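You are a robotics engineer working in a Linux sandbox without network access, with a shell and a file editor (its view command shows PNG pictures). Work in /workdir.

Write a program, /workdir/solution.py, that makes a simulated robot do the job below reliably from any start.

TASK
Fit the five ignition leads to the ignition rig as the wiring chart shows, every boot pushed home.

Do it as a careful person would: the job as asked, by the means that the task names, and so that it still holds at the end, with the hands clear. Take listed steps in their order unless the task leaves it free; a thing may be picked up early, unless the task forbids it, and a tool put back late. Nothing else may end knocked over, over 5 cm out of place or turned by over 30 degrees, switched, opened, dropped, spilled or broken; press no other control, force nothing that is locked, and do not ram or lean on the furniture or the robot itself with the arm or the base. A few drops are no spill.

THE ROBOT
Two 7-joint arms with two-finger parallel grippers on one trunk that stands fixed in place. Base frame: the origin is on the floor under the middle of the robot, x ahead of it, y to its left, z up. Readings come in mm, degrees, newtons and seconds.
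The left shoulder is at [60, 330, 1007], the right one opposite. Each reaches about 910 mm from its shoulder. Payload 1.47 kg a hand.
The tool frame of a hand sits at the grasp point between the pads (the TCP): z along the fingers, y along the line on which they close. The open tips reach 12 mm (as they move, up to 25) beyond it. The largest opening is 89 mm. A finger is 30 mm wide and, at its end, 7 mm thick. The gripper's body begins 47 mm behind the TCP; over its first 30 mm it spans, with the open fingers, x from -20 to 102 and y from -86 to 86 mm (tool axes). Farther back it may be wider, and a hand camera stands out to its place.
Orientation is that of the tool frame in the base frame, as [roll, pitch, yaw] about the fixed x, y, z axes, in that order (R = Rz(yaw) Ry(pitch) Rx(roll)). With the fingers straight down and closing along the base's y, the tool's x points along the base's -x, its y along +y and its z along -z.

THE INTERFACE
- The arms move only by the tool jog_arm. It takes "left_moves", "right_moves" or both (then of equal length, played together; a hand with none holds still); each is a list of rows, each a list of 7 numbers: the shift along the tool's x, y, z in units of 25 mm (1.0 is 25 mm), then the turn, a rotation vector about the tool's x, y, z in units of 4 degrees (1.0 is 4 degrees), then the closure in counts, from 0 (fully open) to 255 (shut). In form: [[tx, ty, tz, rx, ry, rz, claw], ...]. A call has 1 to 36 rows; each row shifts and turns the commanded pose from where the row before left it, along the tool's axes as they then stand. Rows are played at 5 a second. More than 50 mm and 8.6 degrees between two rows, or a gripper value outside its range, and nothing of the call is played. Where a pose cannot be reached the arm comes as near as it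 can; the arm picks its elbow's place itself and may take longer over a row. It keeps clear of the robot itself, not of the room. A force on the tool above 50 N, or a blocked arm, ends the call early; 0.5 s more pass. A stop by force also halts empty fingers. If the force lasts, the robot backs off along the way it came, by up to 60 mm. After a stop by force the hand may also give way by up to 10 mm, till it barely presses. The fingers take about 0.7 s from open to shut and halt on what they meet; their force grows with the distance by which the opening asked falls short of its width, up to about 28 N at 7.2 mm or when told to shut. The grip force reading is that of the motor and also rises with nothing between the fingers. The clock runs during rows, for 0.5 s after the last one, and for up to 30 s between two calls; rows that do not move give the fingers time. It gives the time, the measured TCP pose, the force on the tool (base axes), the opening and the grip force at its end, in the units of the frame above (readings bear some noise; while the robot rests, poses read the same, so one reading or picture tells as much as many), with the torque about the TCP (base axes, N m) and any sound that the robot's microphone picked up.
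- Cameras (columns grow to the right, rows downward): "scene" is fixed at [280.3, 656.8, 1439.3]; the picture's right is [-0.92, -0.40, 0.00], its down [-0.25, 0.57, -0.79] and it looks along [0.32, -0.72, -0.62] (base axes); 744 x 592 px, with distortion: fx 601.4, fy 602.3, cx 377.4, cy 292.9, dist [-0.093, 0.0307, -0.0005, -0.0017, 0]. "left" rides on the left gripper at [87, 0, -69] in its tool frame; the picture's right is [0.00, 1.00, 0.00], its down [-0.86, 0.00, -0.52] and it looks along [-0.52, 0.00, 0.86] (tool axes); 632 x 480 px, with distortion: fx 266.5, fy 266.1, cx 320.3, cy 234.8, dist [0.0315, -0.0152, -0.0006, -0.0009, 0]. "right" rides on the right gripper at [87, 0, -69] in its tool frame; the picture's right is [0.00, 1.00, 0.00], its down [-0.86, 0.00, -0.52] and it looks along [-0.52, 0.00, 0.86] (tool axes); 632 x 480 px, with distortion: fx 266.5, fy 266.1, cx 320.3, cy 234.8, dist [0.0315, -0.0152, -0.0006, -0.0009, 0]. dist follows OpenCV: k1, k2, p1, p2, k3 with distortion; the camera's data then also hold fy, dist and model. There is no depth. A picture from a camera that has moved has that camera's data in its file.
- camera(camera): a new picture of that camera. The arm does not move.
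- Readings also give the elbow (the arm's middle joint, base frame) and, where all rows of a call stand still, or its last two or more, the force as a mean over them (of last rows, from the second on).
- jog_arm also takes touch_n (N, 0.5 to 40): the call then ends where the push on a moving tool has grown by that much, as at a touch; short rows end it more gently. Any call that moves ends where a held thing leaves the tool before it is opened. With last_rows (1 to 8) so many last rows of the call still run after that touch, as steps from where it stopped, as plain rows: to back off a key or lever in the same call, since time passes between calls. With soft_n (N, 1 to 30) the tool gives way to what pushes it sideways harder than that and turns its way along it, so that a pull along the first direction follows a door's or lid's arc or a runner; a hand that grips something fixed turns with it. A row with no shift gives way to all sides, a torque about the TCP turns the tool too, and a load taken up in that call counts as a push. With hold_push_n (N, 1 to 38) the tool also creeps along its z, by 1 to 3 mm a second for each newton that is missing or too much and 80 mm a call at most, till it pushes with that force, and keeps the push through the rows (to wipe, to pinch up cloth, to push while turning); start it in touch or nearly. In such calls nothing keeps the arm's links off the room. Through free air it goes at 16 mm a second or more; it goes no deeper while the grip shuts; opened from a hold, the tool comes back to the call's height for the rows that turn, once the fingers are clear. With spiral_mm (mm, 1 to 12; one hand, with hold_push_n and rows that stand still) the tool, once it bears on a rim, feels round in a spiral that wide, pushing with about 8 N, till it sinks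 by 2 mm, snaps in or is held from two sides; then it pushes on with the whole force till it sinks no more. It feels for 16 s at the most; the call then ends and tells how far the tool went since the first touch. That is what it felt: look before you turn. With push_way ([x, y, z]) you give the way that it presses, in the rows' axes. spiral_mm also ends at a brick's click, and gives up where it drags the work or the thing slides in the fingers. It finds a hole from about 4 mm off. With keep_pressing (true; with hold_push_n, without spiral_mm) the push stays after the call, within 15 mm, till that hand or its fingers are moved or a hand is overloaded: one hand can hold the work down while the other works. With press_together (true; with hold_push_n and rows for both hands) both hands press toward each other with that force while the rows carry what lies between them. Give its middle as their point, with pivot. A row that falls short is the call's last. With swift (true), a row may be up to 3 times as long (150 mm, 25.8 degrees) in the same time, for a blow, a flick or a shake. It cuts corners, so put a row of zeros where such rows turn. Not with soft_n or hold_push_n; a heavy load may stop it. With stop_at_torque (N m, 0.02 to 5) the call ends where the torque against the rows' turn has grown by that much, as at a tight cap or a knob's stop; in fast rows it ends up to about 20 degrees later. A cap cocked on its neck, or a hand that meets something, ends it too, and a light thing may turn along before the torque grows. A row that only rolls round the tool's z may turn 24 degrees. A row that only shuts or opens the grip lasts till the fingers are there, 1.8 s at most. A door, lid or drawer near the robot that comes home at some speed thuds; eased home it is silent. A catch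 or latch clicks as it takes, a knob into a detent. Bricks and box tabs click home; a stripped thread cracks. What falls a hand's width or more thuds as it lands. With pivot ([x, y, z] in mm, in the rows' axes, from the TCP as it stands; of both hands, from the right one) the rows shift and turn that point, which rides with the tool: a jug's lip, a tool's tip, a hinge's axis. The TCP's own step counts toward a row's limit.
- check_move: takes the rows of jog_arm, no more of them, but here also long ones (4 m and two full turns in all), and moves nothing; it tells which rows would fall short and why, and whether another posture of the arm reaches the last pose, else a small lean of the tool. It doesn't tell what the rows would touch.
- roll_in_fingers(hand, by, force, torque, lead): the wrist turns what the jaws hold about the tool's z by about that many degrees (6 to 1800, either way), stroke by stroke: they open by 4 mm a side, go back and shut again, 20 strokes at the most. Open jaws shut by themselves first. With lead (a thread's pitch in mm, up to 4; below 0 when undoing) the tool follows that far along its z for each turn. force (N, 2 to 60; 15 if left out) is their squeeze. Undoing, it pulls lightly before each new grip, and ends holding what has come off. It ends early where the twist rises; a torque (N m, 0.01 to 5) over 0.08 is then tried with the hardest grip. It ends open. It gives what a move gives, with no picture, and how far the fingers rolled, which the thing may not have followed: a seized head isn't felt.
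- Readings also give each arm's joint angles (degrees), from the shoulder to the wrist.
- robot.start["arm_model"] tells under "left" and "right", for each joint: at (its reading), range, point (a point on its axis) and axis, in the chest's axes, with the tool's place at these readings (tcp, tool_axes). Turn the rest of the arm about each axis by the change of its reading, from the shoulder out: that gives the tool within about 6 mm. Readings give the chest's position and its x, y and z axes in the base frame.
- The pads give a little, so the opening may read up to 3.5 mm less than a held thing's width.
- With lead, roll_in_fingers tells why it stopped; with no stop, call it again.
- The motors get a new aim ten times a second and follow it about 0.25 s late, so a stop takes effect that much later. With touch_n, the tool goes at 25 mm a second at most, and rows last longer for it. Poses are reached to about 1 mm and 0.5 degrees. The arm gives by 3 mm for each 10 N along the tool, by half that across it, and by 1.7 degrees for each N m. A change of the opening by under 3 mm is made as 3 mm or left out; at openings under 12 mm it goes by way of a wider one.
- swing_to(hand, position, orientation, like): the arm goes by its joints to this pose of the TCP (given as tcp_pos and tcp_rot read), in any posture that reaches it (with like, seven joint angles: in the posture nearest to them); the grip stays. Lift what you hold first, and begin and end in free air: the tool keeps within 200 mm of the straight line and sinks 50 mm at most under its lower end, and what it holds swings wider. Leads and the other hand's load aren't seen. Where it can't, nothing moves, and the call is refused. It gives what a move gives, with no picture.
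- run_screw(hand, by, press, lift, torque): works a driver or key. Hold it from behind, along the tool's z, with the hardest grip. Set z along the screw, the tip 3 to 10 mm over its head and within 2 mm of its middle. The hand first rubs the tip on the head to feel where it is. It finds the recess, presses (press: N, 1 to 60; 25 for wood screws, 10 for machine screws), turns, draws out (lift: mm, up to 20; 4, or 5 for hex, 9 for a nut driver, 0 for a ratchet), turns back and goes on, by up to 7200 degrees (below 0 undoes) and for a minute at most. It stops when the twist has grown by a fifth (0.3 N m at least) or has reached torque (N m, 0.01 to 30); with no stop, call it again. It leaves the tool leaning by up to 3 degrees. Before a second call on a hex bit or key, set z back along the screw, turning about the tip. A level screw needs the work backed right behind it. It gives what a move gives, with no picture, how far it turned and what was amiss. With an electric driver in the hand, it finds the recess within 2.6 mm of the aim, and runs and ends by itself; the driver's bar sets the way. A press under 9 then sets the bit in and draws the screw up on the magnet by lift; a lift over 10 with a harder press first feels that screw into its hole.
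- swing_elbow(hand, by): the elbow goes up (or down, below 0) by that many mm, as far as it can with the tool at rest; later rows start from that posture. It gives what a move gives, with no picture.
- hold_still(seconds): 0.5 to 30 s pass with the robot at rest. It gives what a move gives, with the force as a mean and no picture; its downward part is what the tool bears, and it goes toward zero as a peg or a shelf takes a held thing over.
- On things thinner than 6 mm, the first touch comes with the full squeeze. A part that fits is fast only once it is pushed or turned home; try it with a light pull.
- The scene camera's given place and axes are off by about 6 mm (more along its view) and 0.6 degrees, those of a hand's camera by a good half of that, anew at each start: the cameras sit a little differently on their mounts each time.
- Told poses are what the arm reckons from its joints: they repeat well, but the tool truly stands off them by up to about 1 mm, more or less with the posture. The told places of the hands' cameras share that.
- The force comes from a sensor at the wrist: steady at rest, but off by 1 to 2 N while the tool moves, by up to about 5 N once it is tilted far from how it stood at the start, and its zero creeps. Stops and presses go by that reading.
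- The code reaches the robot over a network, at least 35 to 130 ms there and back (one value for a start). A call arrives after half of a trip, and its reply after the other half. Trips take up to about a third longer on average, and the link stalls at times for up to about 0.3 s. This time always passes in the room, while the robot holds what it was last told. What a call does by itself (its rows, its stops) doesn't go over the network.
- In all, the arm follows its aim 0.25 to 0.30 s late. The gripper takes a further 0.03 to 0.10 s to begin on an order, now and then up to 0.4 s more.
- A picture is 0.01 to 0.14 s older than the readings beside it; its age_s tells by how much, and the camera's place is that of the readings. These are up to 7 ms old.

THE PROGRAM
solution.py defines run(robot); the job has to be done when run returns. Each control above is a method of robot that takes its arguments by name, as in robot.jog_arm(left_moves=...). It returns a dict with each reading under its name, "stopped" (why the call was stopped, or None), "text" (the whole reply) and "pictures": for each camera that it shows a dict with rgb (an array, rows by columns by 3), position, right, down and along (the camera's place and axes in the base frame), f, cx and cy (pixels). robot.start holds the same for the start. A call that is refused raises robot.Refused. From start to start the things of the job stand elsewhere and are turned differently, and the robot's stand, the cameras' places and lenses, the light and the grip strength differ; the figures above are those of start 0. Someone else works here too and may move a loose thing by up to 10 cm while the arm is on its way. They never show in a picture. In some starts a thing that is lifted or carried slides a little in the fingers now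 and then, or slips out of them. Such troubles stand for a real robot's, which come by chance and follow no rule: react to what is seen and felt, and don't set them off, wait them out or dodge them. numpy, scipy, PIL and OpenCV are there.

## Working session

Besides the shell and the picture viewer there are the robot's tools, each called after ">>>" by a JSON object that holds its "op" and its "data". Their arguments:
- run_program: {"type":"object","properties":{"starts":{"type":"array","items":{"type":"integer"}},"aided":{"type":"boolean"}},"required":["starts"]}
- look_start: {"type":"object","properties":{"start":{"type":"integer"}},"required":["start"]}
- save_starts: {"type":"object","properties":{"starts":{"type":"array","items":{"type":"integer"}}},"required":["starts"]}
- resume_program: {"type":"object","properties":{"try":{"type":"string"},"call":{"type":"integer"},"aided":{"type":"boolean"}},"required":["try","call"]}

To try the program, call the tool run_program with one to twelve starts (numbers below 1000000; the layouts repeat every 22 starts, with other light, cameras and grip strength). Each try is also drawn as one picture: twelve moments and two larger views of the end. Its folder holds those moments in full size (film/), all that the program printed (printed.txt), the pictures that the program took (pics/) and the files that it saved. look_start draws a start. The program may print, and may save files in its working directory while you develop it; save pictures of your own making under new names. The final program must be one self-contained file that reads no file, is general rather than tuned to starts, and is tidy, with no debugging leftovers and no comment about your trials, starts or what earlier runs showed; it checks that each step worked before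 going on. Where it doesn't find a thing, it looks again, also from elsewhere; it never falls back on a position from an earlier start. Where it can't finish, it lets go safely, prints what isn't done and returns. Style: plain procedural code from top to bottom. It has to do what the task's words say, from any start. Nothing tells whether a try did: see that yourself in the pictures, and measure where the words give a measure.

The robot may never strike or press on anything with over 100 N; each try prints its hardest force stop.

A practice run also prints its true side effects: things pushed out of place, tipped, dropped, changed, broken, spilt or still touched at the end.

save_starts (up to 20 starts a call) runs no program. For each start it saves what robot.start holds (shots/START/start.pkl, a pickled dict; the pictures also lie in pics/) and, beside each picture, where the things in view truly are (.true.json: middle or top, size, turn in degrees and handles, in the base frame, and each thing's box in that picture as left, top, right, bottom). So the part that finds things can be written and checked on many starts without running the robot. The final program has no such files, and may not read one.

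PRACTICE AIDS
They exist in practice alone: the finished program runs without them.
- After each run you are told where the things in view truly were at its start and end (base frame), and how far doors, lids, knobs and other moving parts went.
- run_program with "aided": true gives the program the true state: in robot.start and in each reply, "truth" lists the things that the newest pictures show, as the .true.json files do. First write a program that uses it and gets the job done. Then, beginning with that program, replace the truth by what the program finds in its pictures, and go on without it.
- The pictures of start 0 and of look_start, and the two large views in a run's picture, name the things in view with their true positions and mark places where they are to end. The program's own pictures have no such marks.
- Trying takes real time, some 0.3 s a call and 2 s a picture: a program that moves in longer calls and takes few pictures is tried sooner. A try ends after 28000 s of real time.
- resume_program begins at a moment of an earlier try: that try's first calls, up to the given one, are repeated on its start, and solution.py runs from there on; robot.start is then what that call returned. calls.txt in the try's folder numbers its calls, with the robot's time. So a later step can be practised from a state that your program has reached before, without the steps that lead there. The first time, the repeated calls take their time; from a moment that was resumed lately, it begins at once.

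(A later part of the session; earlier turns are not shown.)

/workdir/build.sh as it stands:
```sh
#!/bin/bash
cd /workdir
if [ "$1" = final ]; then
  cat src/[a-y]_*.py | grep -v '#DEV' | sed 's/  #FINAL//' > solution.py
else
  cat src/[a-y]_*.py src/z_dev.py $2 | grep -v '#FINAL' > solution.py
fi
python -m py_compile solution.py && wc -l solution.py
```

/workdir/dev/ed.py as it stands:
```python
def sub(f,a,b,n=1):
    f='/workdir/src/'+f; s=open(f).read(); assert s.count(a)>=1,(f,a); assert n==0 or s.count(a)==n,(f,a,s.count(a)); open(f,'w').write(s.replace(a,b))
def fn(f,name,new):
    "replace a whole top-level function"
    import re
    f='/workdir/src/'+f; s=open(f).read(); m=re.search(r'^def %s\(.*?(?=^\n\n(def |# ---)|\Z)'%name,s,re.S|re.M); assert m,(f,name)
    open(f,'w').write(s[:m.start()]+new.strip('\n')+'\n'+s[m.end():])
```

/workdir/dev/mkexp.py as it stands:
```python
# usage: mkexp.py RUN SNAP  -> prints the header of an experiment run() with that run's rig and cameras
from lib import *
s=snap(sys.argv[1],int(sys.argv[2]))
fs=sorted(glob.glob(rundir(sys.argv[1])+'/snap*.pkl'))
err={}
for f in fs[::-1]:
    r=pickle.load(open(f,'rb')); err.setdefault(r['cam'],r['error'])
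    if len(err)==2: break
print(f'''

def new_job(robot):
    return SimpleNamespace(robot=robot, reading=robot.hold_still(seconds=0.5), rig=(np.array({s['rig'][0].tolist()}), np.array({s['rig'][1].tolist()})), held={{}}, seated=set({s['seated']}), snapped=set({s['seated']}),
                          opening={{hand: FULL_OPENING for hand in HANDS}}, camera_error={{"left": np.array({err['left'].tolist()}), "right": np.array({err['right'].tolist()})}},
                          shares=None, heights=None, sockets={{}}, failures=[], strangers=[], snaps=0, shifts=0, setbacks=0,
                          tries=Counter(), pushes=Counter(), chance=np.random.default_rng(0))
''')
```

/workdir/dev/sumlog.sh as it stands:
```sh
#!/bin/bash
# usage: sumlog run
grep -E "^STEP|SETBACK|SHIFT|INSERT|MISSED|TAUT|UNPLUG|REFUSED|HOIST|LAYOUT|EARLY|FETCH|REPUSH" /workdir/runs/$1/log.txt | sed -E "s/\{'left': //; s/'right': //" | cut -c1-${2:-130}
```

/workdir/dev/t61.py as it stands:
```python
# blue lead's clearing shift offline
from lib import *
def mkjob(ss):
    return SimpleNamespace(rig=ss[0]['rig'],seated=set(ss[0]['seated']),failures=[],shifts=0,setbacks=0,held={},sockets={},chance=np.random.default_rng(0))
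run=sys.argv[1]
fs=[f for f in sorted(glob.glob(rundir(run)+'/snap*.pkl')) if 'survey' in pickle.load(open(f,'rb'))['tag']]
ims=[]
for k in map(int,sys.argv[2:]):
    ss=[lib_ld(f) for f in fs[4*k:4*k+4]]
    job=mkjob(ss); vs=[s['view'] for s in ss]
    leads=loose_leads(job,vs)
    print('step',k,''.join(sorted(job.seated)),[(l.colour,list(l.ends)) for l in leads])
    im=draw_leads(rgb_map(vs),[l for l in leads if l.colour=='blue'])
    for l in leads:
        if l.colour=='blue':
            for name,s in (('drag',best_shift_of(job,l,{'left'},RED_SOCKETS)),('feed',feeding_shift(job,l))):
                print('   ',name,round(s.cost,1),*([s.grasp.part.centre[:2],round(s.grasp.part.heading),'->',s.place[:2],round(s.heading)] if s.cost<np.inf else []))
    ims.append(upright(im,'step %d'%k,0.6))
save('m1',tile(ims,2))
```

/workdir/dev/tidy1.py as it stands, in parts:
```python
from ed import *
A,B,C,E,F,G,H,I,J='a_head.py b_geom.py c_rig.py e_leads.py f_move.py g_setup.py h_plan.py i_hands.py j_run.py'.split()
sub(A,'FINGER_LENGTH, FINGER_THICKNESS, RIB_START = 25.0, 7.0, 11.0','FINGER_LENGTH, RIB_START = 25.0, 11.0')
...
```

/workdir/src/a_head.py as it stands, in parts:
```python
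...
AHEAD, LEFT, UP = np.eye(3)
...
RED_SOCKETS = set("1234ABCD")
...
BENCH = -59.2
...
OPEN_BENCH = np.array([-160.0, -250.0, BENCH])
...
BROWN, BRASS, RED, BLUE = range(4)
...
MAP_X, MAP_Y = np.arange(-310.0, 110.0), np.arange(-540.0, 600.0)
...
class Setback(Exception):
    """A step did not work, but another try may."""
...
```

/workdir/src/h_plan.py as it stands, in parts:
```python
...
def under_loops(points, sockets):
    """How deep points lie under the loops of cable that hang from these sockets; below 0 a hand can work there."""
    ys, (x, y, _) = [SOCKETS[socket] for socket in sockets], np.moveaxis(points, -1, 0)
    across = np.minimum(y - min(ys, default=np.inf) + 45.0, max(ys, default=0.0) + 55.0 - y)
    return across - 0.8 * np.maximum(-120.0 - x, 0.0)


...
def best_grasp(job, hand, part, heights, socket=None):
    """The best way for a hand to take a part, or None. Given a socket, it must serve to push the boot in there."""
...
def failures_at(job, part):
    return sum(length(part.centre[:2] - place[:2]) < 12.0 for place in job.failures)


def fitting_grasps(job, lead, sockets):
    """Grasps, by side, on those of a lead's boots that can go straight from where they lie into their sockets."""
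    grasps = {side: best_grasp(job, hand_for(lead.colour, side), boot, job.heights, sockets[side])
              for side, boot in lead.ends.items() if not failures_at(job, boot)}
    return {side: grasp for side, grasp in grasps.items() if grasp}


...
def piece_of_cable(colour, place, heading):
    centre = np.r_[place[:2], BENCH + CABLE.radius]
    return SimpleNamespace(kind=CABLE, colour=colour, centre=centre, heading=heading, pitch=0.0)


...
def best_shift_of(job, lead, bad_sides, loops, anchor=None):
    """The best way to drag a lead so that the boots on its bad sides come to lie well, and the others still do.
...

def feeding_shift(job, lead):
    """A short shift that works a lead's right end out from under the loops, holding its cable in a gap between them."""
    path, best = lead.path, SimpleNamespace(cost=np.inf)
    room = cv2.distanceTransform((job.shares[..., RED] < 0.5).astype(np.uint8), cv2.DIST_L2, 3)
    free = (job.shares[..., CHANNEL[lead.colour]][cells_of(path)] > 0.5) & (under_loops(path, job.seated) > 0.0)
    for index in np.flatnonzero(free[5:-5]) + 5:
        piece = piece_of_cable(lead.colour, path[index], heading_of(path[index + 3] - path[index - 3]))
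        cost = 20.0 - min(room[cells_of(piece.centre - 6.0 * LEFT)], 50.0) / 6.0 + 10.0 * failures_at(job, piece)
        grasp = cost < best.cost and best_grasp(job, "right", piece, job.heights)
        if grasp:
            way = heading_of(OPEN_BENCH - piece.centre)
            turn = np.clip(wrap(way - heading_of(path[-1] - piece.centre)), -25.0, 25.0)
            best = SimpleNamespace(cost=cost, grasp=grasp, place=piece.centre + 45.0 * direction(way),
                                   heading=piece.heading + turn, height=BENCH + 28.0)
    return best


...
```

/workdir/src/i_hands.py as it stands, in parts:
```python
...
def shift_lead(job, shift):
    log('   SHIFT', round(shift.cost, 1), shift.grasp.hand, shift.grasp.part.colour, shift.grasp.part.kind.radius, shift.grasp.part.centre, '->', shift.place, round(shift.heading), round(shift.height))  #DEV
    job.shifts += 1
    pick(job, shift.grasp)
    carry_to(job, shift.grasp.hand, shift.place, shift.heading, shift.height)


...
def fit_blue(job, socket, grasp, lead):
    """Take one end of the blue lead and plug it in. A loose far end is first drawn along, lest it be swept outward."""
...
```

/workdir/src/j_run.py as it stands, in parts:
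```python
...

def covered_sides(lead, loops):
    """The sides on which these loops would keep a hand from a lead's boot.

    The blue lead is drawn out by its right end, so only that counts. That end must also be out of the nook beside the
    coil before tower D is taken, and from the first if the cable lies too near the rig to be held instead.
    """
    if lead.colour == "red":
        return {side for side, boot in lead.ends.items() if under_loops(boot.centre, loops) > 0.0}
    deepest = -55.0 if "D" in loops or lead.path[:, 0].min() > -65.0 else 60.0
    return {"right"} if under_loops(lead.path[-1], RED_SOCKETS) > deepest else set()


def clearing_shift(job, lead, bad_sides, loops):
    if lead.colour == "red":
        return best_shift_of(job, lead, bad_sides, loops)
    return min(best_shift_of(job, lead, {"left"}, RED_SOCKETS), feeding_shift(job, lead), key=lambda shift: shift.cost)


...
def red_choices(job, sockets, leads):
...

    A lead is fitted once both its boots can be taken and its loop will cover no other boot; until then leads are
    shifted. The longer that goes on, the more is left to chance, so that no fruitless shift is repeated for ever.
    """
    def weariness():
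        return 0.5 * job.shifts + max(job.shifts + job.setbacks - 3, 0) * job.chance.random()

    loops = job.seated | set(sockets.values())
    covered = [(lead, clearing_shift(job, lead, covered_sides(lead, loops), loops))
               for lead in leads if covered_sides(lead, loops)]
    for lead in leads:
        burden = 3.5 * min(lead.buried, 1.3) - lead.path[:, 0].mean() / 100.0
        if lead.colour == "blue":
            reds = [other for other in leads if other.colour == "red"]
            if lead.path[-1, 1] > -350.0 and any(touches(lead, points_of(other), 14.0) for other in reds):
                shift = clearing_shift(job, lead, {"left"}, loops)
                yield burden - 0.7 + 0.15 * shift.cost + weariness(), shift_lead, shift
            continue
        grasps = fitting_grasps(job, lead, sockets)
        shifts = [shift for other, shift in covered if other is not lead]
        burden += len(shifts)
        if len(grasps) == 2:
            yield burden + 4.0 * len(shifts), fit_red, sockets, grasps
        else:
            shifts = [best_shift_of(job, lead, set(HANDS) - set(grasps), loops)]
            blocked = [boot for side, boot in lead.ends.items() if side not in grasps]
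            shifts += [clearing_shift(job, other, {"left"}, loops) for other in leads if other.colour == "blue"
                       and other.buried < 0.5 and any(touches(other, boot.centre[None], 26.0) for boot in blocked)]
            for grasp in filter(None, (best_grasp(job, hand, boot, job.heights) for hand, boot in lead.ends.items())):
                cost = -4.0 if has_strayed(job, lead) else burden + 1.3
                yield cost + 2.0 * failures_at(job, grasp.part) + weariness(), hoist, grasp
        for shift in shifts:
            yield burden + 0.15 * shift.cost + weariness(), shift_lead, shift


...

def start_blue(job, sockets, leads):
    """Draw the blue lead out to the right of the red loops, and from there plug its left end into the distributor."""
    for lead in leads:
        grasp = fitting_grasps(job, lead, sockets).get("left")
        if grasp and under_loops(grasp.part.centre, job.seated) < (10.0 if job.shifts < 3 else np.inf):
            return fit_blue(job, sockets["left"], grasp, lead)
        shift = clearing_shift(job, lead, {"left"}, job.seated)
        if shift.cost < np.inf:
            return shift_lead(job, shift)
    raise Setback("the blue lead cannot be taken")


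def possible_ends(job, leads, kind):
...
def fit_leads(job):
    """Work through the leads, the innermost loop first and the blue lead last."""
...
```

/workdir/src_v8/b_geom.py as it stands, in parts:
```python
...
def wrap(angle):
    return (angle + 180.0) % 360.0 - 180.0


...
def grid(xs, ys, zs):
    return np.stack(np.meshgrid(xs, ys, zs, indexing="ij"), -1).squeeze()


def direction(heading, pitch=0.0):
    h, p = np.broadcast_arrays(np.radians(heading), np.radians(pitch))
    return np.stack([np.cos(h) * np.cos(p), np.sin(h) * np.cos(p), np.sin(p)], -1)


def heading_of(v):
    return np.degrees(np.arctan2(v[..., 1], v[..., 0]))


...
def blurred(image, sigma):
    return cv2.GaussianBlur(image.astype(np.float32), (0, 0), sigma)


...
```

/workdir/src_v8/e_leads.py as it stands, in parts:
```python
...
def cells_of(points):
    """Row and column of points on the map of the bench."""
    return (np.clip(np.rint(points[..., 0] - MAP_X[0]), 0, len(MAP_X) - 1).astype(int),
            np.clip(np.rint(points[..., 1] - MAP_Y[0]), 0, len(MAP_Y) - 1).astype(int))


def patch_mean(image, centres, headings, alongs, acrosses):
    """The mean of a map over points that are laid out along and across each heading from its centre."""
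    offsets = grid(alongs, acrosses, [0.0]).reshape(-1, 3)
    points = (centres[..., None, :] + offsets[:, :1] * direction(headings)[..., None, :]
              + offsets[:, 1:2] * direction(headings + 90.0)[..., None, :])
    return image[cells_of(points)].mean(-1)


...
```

```bash
cd /workdir/dev; python - <<'E'
from ed import *
fn('j_run.py','covered_sides','''
def covered_sides(lead, loops):
    """The sides on which these loops would keep a hand from a lead's boot.

    The blue lead is drawn out by its right end, so only that counts. That end must also leave the nook beside the coil,
    as soon as no other lead lies on it and at the latest before tower D is taken.
    """
    if lead.colour == "red":
        return {side for side, boot in lead.ends.items() if under_loops(boot.centre, loops) > 0.0}
    deepest = 60.0 if lead.buried > 0.5 and "D" not in loops else -55.0
    return {"right"} if under_loops(lead.path[-1], RED_SOCKETS) > deepest else set()
''')
sub('j_run.py','feeding_shift(job, lead)','feeding_shift(job)')
fn('h_plan.py','feeding_shift','''
def feeding_shift(job):
    """A short shift that works the blue lead out from under the loops, holding its cable in a gap between them."""
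    blue, headings = blurred(job.shares[..., BLUE], 2.0), np.arange(-160.0, -19.0, 5.0)
    room = cv2.distanceTransform((job.shares[..., RED] < 0.5).astype(np.uint8), cv2.DIST_L2, 3)
    places, best = grid(MAP_X, MAP_Y, [BENCH])[::2, ::2][blue[::2, ::2] > 0.8], SimpleNamespace(cost=np.inf)
    places = places[(under_loops(places, job.seated) > 0.0) & (places[:, 0] < 0.0)]
    for place in places:
        seen = patch_mean(blue, place, headings, np.arange(-16.0, 17.0, 2.0), [0.0])
        piece = piece_of_cable("blue", place, headings[seen.argmax()])
        cost = 22.0 - min(room[cells_of(place - 6.0 * LEFT)], 50.0) / 6.0 - 3.0 * seen.max()
        cost += 10.0 * failures_at(job, piece)
        grasp = cost < best.cost and best_grasp(job, "left" if place[1] > 150.0 else "right", piece, job.heights)
        if grasp:
            way = heading_of(OPEN_BENCH - place)
            turn = np.clip(wrap(way - heading_of(places[places[:, 1].argmin()] - 30.0 * LEFT - place)), -25.0, 25.0)
            best = SimpleNamespace(cost=cost, grasp=grasp, place=place + 45.0 * direction(way),
                                   heading=piece.heading + turn, height=BENCH + 28.0)
    return best
''')
fn('j_run.py','start_blue','''
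def start_blue(job, sockets, leads):
    """Draw the blue lead out to the right of the red loops, and from there plug its left end into the distributor."""
    for lead in leads:
        grasp = fitting_grasps(job, lead, sockets).get("left")
        if grasp and under_loops(grasp.part.centre, job.seated) < (10.0 if job.shifts < 3 else 60.0):
            return fit_blue(job, sockets["left"], grasp, lead)
    shift = clearing_shift(job, leads[0], {"left"}, job.seated) if leads else feeding_shift(job)
    if shift.cost == np.inf:
        raise Setback("the blue lead cannot be taken")
    return shift_lead(job, shift)
''')
sub('j_run.py','''    shift = clearing_shift(job, leads[0], {"left"}, job.seated) if leads else feeding_shift(job)
''','''    shift = blue_shift(job, leads)
''')
fn('j_run.py','clearing_shift','''
def blue_shift(job, leads):
    """The best way to bring the blue lead, whole or in the parts that are seen of it, to the right of the red loops."""
    shifts = [best_shift_of(job, lead, {"left"}, RED_SOCKETS) for lead in leads] + [feeding_shift(job)]
    return min(shifts, key=lambda shift: shift.cost)


def clearing_shift(job, lead, loops):
    if lead.colour == "blue":
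        return blue_shift(job, [lead])
    return best_shift_of(job, lead, covered_sides(lead, loops), loops)
''')
sub('j_run.py','''    covered = [(lead, clearing_shift(job, lead, covered_sides(lead, loops), loops))
               for lead in leads if covered_sides(lead, loops)]''','''    covered = [(lead, clearing_shift(job, lead, loops)) for lead in leads if covered_sides(lead, loops)]''')
sub('j_run.py','clearing_shift(job, lead, {"left"}, loops)','clearing_shift(job, lead, loops)')
sub('j_run.py','clearing_shift(job, other, {"left"}, loops)','clearing_shift(job, other, loops)')
E
python - <<'E'
s=open('t61.py').read()
s=s.replace("""    for l in leads:
        if l.colour=='blue':
            for name,s in (('drag',best_shift_of(job,l,{'left'},RED_SOCKETS)),('feed',feeding_shift(job,l))):
""","""    t=time.time(); feed=feeding_shift(job); t=time.time()-t
    if 1:
            for name,s in [('drag',best_shift_of(job,l,{'left'},RED_SOCKETS)) for l in leads if l.colour=='blue']+[('feed %.1fs'%t,feed)]:
""")
open('t61.py','w').write(s)
E
python t61.py 035_start145 1 3 4 5 7 8; python t61.py 035_start150 0 2 4 5 7 8; python t61.py 034_start143 1 5; cat /tmp/bash_jobs.1000/57277c919d51/stdout | tail -1
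```

```text
step 1 4C [('red', ['left', 'right']), ('red', ['left', 'right']), ('red', ['left', 'right']), ('blue', ['left', 'right'])]
    drag 6.1 [ -18. -124.] -54 -> [ -50. -460.] -80
    feed 0.1s 15.3 [-148.   54.] -50 -> [-149.77    9.04] -75
step 3 34BC [('red', ['left', 'right']), ('red', ['left', 'right']), ('blue', ['left', 'right'])]
    drag inf
    feed 0.1s inf
step 4 234BCD [('red', ['left', 'right']), ('blue', ['left', 'right'])]
    drag inf
    feed 0.0s 14.7 [-128.   72.] -45 -> [-132.45   27.22] -70
step 5 1234ABCD [('blue', ['right'])]
    drag 4.0 [ -22. -106.] -60 -> [-190. -450.] -97
    feed 0.1s 16.7 [-112.   56.] -65 -> [-118.97   11.54] -90
step 7 1234ABCD [('blue', ['right'])]
    drag inf
    feed 0.1s inf
step 8 1234ABCD [('red', ['right'])]
    feed 0.1s 16.7 [-110.   52.] -70 -> [-117.35    7.6 ] -95
step 0  [('red', ['left', 'right']), ('red', ['left', 'right']), ('red', ['left', 'right']), ('red', ['left', 'right']), ('blue', ['left', 'right'])]
    drag 3.0 [-86. 212.] 96 -> [-190. -430.] -107
    feed 0.0s inf
step 2 34BC [('red', ['left', 'right']), ('red', ['left', 'right']), ('blue', ['left', 'right'])]
    drag inf
    feed 0.1s 14.2 [-62.  80.] -75 -> [-74.81  36.86] -94
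step 4 234BCD [('red', ['left', 'right']), ('blue', ['right'])]
    drag inf
    feed 0.1s 11.6 [-70.  90.] -95 -> [-81.52  46.5 ] -115
step 5 1234ABCD [('blue', ['right'])]
    drag inf
    feed 0.1s 15.8 [-72. 106.] -85 -> [-82.8   62.31] -105
step 7 1234ABCD [('blue', ['left', 'right'])]
    drag inf
    feed 0.1s 11.4 [-72.  96.] -95 -> [-83.09  52.39] -115
step 8 1234ABCD [('red', ['right']), ('blue', ['left'])]
    drag inf
    feed 0.1s 13.8 [-92. 170.] -75 -> [-99.19 125.58] -93
step 1 4C [('red', ['left', 'right']), ('red', ['left', 'right']), ('red', ['left', 'right']), ('blue', ['left', 'right'])]
    drag 4.0 [ -40. -106.] -84 -> [-190. -450.] -104
    feed 0.1s 12.2 [-68. 194.] -85 -> [-77.13 149.94] -101
step 5 1234ABCD [('blue', ['left', 'right'])]
    drag 4.0 [ -40. -106.] -84 -> [-190. -450.] -104
    feed 0.1s inf
TRIALS = [("red", "left"), ("red", "right"), ("blue", "right")]
```

```bash
cd /workdir/dev; cat > exp_go.py <<'E'

def run(robot):
    job = new_job(robot)
    try:
        fit_leads(job)
    except Stuck as trouble:
        print("Giving up", trouble)
    print(sorted(job.snapped))


def read_chart(job):
    return [("A", "1"), ("B", "3"), ("C", "4"), ("D", "2")]
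E
python mkexp.py 035_start150 65 > /tmp/e.py; cat exp_go.py >> /tmp/e.py; cd ..; ./build.sh dev /tmp/e.py
```

```text
1667 solution.py
```

>>> {"op": "resume_program", "data": {"try": "035_start150", "call": 361}}

```text
start 150: the program ran to its end; ended at 891 s after 149 calls; force stops 1, the hardest at 70 N; side effects: none; picture: runs/036_start150/film.png
truly, at the start (base frame, mm): plug lead middle [404.0, 91.0, 744.0]; long boot middle [428.0, 364.0, 748.0], turned -8.0 degrees; short boot middle [386.0, -172.0, 747.0], turned -4.0 degrees; plug lead middle [470.0, -114.0, 749.0]; long boot middle [380.0, 145.0, 748.0], turned -155.0 degrees; short boot middle [533.0, -370.0, 748.0], turned 3.0 degrees; plug lead middle [445.0, -20.0, 744.0]; long boot middle [448.0, 254.0, 748.0], turned 4.0 degrees; short boot middle [440.0, -282.0, 747.0], turned 5.0 degrees; plug lead middle [525.0, 10.0, 746.0]; long boot middle [502.0, 282.0, 748.0], turned 0.0 degrees; short boot middle [599.0, -240.0, 748.0], turned 13.0 degrees; coil lead middle [557.0, -69.0, 744.0]; short boot middle [535.0, 98.0, 747.0], turned 7.0 degrees; short boot middle [576.0, -236.0, 748.0], turned 8.0 degrees
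truly, at the end (base frame, mm): plug lead middle [469.0, -1.0, 774.0]; long boot middle [606.0, 90.0, 798.0], turned -88.0 degrees; short boot middle [610.0, -85.0, 798.0], turned 91.0 degrees; plug lead middle [470.0, -59.0, 772.0]; long boot middle [606.0, 30.0, 798.0], turned 90.0 degrees; short boot middle [610.0, -145.0, 798.0], turned 87.0 degrees; plug lead middle [489.0, -13.0, 784.0]; long boot middle [607.0, 150.0, 798.0], turned -88.0 degrees; short boot middle [610.0, -175.0, 798.0], turned 87.0 degrees; plug lead middle [486.0, 50.0, 790.0]; long boot middle [607.0, 210.0, 798.0], turned -90.0 degrees; short boot middle [609.0, -55.0, 798.0], turned 93.0 degrees; coil lead middle [521.0, -185.0, 793.0]; short boot middle [610.0, -115.0, 798.0], turned -89.0 degrees; short boot middle [610.0, -255.0, 797.0], turned 97.0 degrees; box of valve collets middle [530.0, -620.0, 756.0], turned -90.0 degrees
['1', '2', '3', '4', 'A', 'B', 'C', 'D', 'coil', 'middle']
```

```bash
cd /workdir; cat /tmp/bash_jobs.1000/57277c919d51/stdout | tail -30; ls; ls src; wc -l src/*; ls -la dev/t60.pkl; dev/sumlog.sh 036_start150
```

```text
src/i_hands.py:156:    log('   HOIST', grasp.hand, grasp.part.centre)  #DEV
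src/i_hands.py:165:    log('   FETCH', grasp.part.centre, grasp.part.heading)  #DEV
src/i_hands.py:199:        log('   EARLY', early)  #DEV
src/i_hands.py:213:        log('      push', round(depths[-1], 1), force)  #DEV
src/i_hands.py:225:    log('      unloaded', force_on(job, hand) - unloaded)  #DEV
src/i_hands.py:247:        log_held(job, hand, 'before')  #DEV
src/i_hands.py:262:            log('   INSERT', socket, left, up, pose_of(job, hand)[0] - (home_pose(job, job.held[hand], socket) or [0])[0], force_on(job, hand))  #DEV
src/i_hands.py:267:        log('   MISSED', socket, left, up)  #DEV
src/i_hands.py:314:    log('   TAUT', round(length(apart), 1), round(length(tail(hand) - tail(other)), 1), bool(job.reading["stopped"]))  #DEV

def run(robot):
    job = new_job(robot)
    for colour, hand in TRIALS:
        try:
            leads = loose_leads(job, survey(job))
            log('STEP'); log_leads(job, leads)
            boots = [(side, b) for l in leads if l.colour == colour for side, b in l.ends.items()]
            boots.sort(key=lambda sb: sb[0] != hand)
            grasps = [g for g in (best_grasp(job, hand_for(colour, side), b, job.heights) for side, b in boots) if g]
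            if not grasps:
                log('NOGRASP'); continue
            hoist(job, grasps[0])
        except Setback as s:
            log("SETBACK", s)
            let_go(job)
    log('STEP'); log_leads(job, loose_leads(job, survey(job)))


TRIALS = [("red", "left"), ("red", "right"), ("blue", "right")]
1888
__pycache__
build.sh
dev
old
pics
runs
shots
solution.py
src
src_v1
src_v2
src_v2b
src_v3
src_v4
src_v5
src_v6
src_v7
src_v8
start0
v
a_head.py
b_geom.py
c_rig.py
d_chart.py
e_leads.py
f_move.py
g_setup.py
h_plan.py
i_hands.py
j_run.py
z_dev.py
   78 src/a_head.py
  125 src/b_geom.py
   91 src/c_rig.py
   36 src/d_chart.py
  232 src/e_leads.py
  115 src/f_move.py
   67 src/g_setup.py
  256 src/h_plan.py
  349 src/i_hands.py
  227 src/j_run.py
   71 src/z_dev.py
 1647 total
-rw-r--r-- 1 agent agent 168720695 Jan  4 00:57 dev/t60.pkl
STEP blue middle coil 0 t 634.0
   SHIFT 15.7 right blue 3.5 [-72.  106.  -55.7] -> [-82.8  62.3 -59.2] -105 -31
STEP blue middle coil 0 t 673.6
   SHIFT 2.9 right blue 8.0 [ -58.  -120.   -51.2] -> [-210.  -450.   -59.2] -104 66
STEP blue middle coil 0 t 741.7
   INSERT middle 0.0 0.0 [2.8 0.4 0.3] [-2.9  1.9  0.4]
STEP blue middle coil 1 t 822.9
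   INSERT coil 0.0 0.0 [-1.9  0.1 -0.4] [-1.   2.  -0.5]
```

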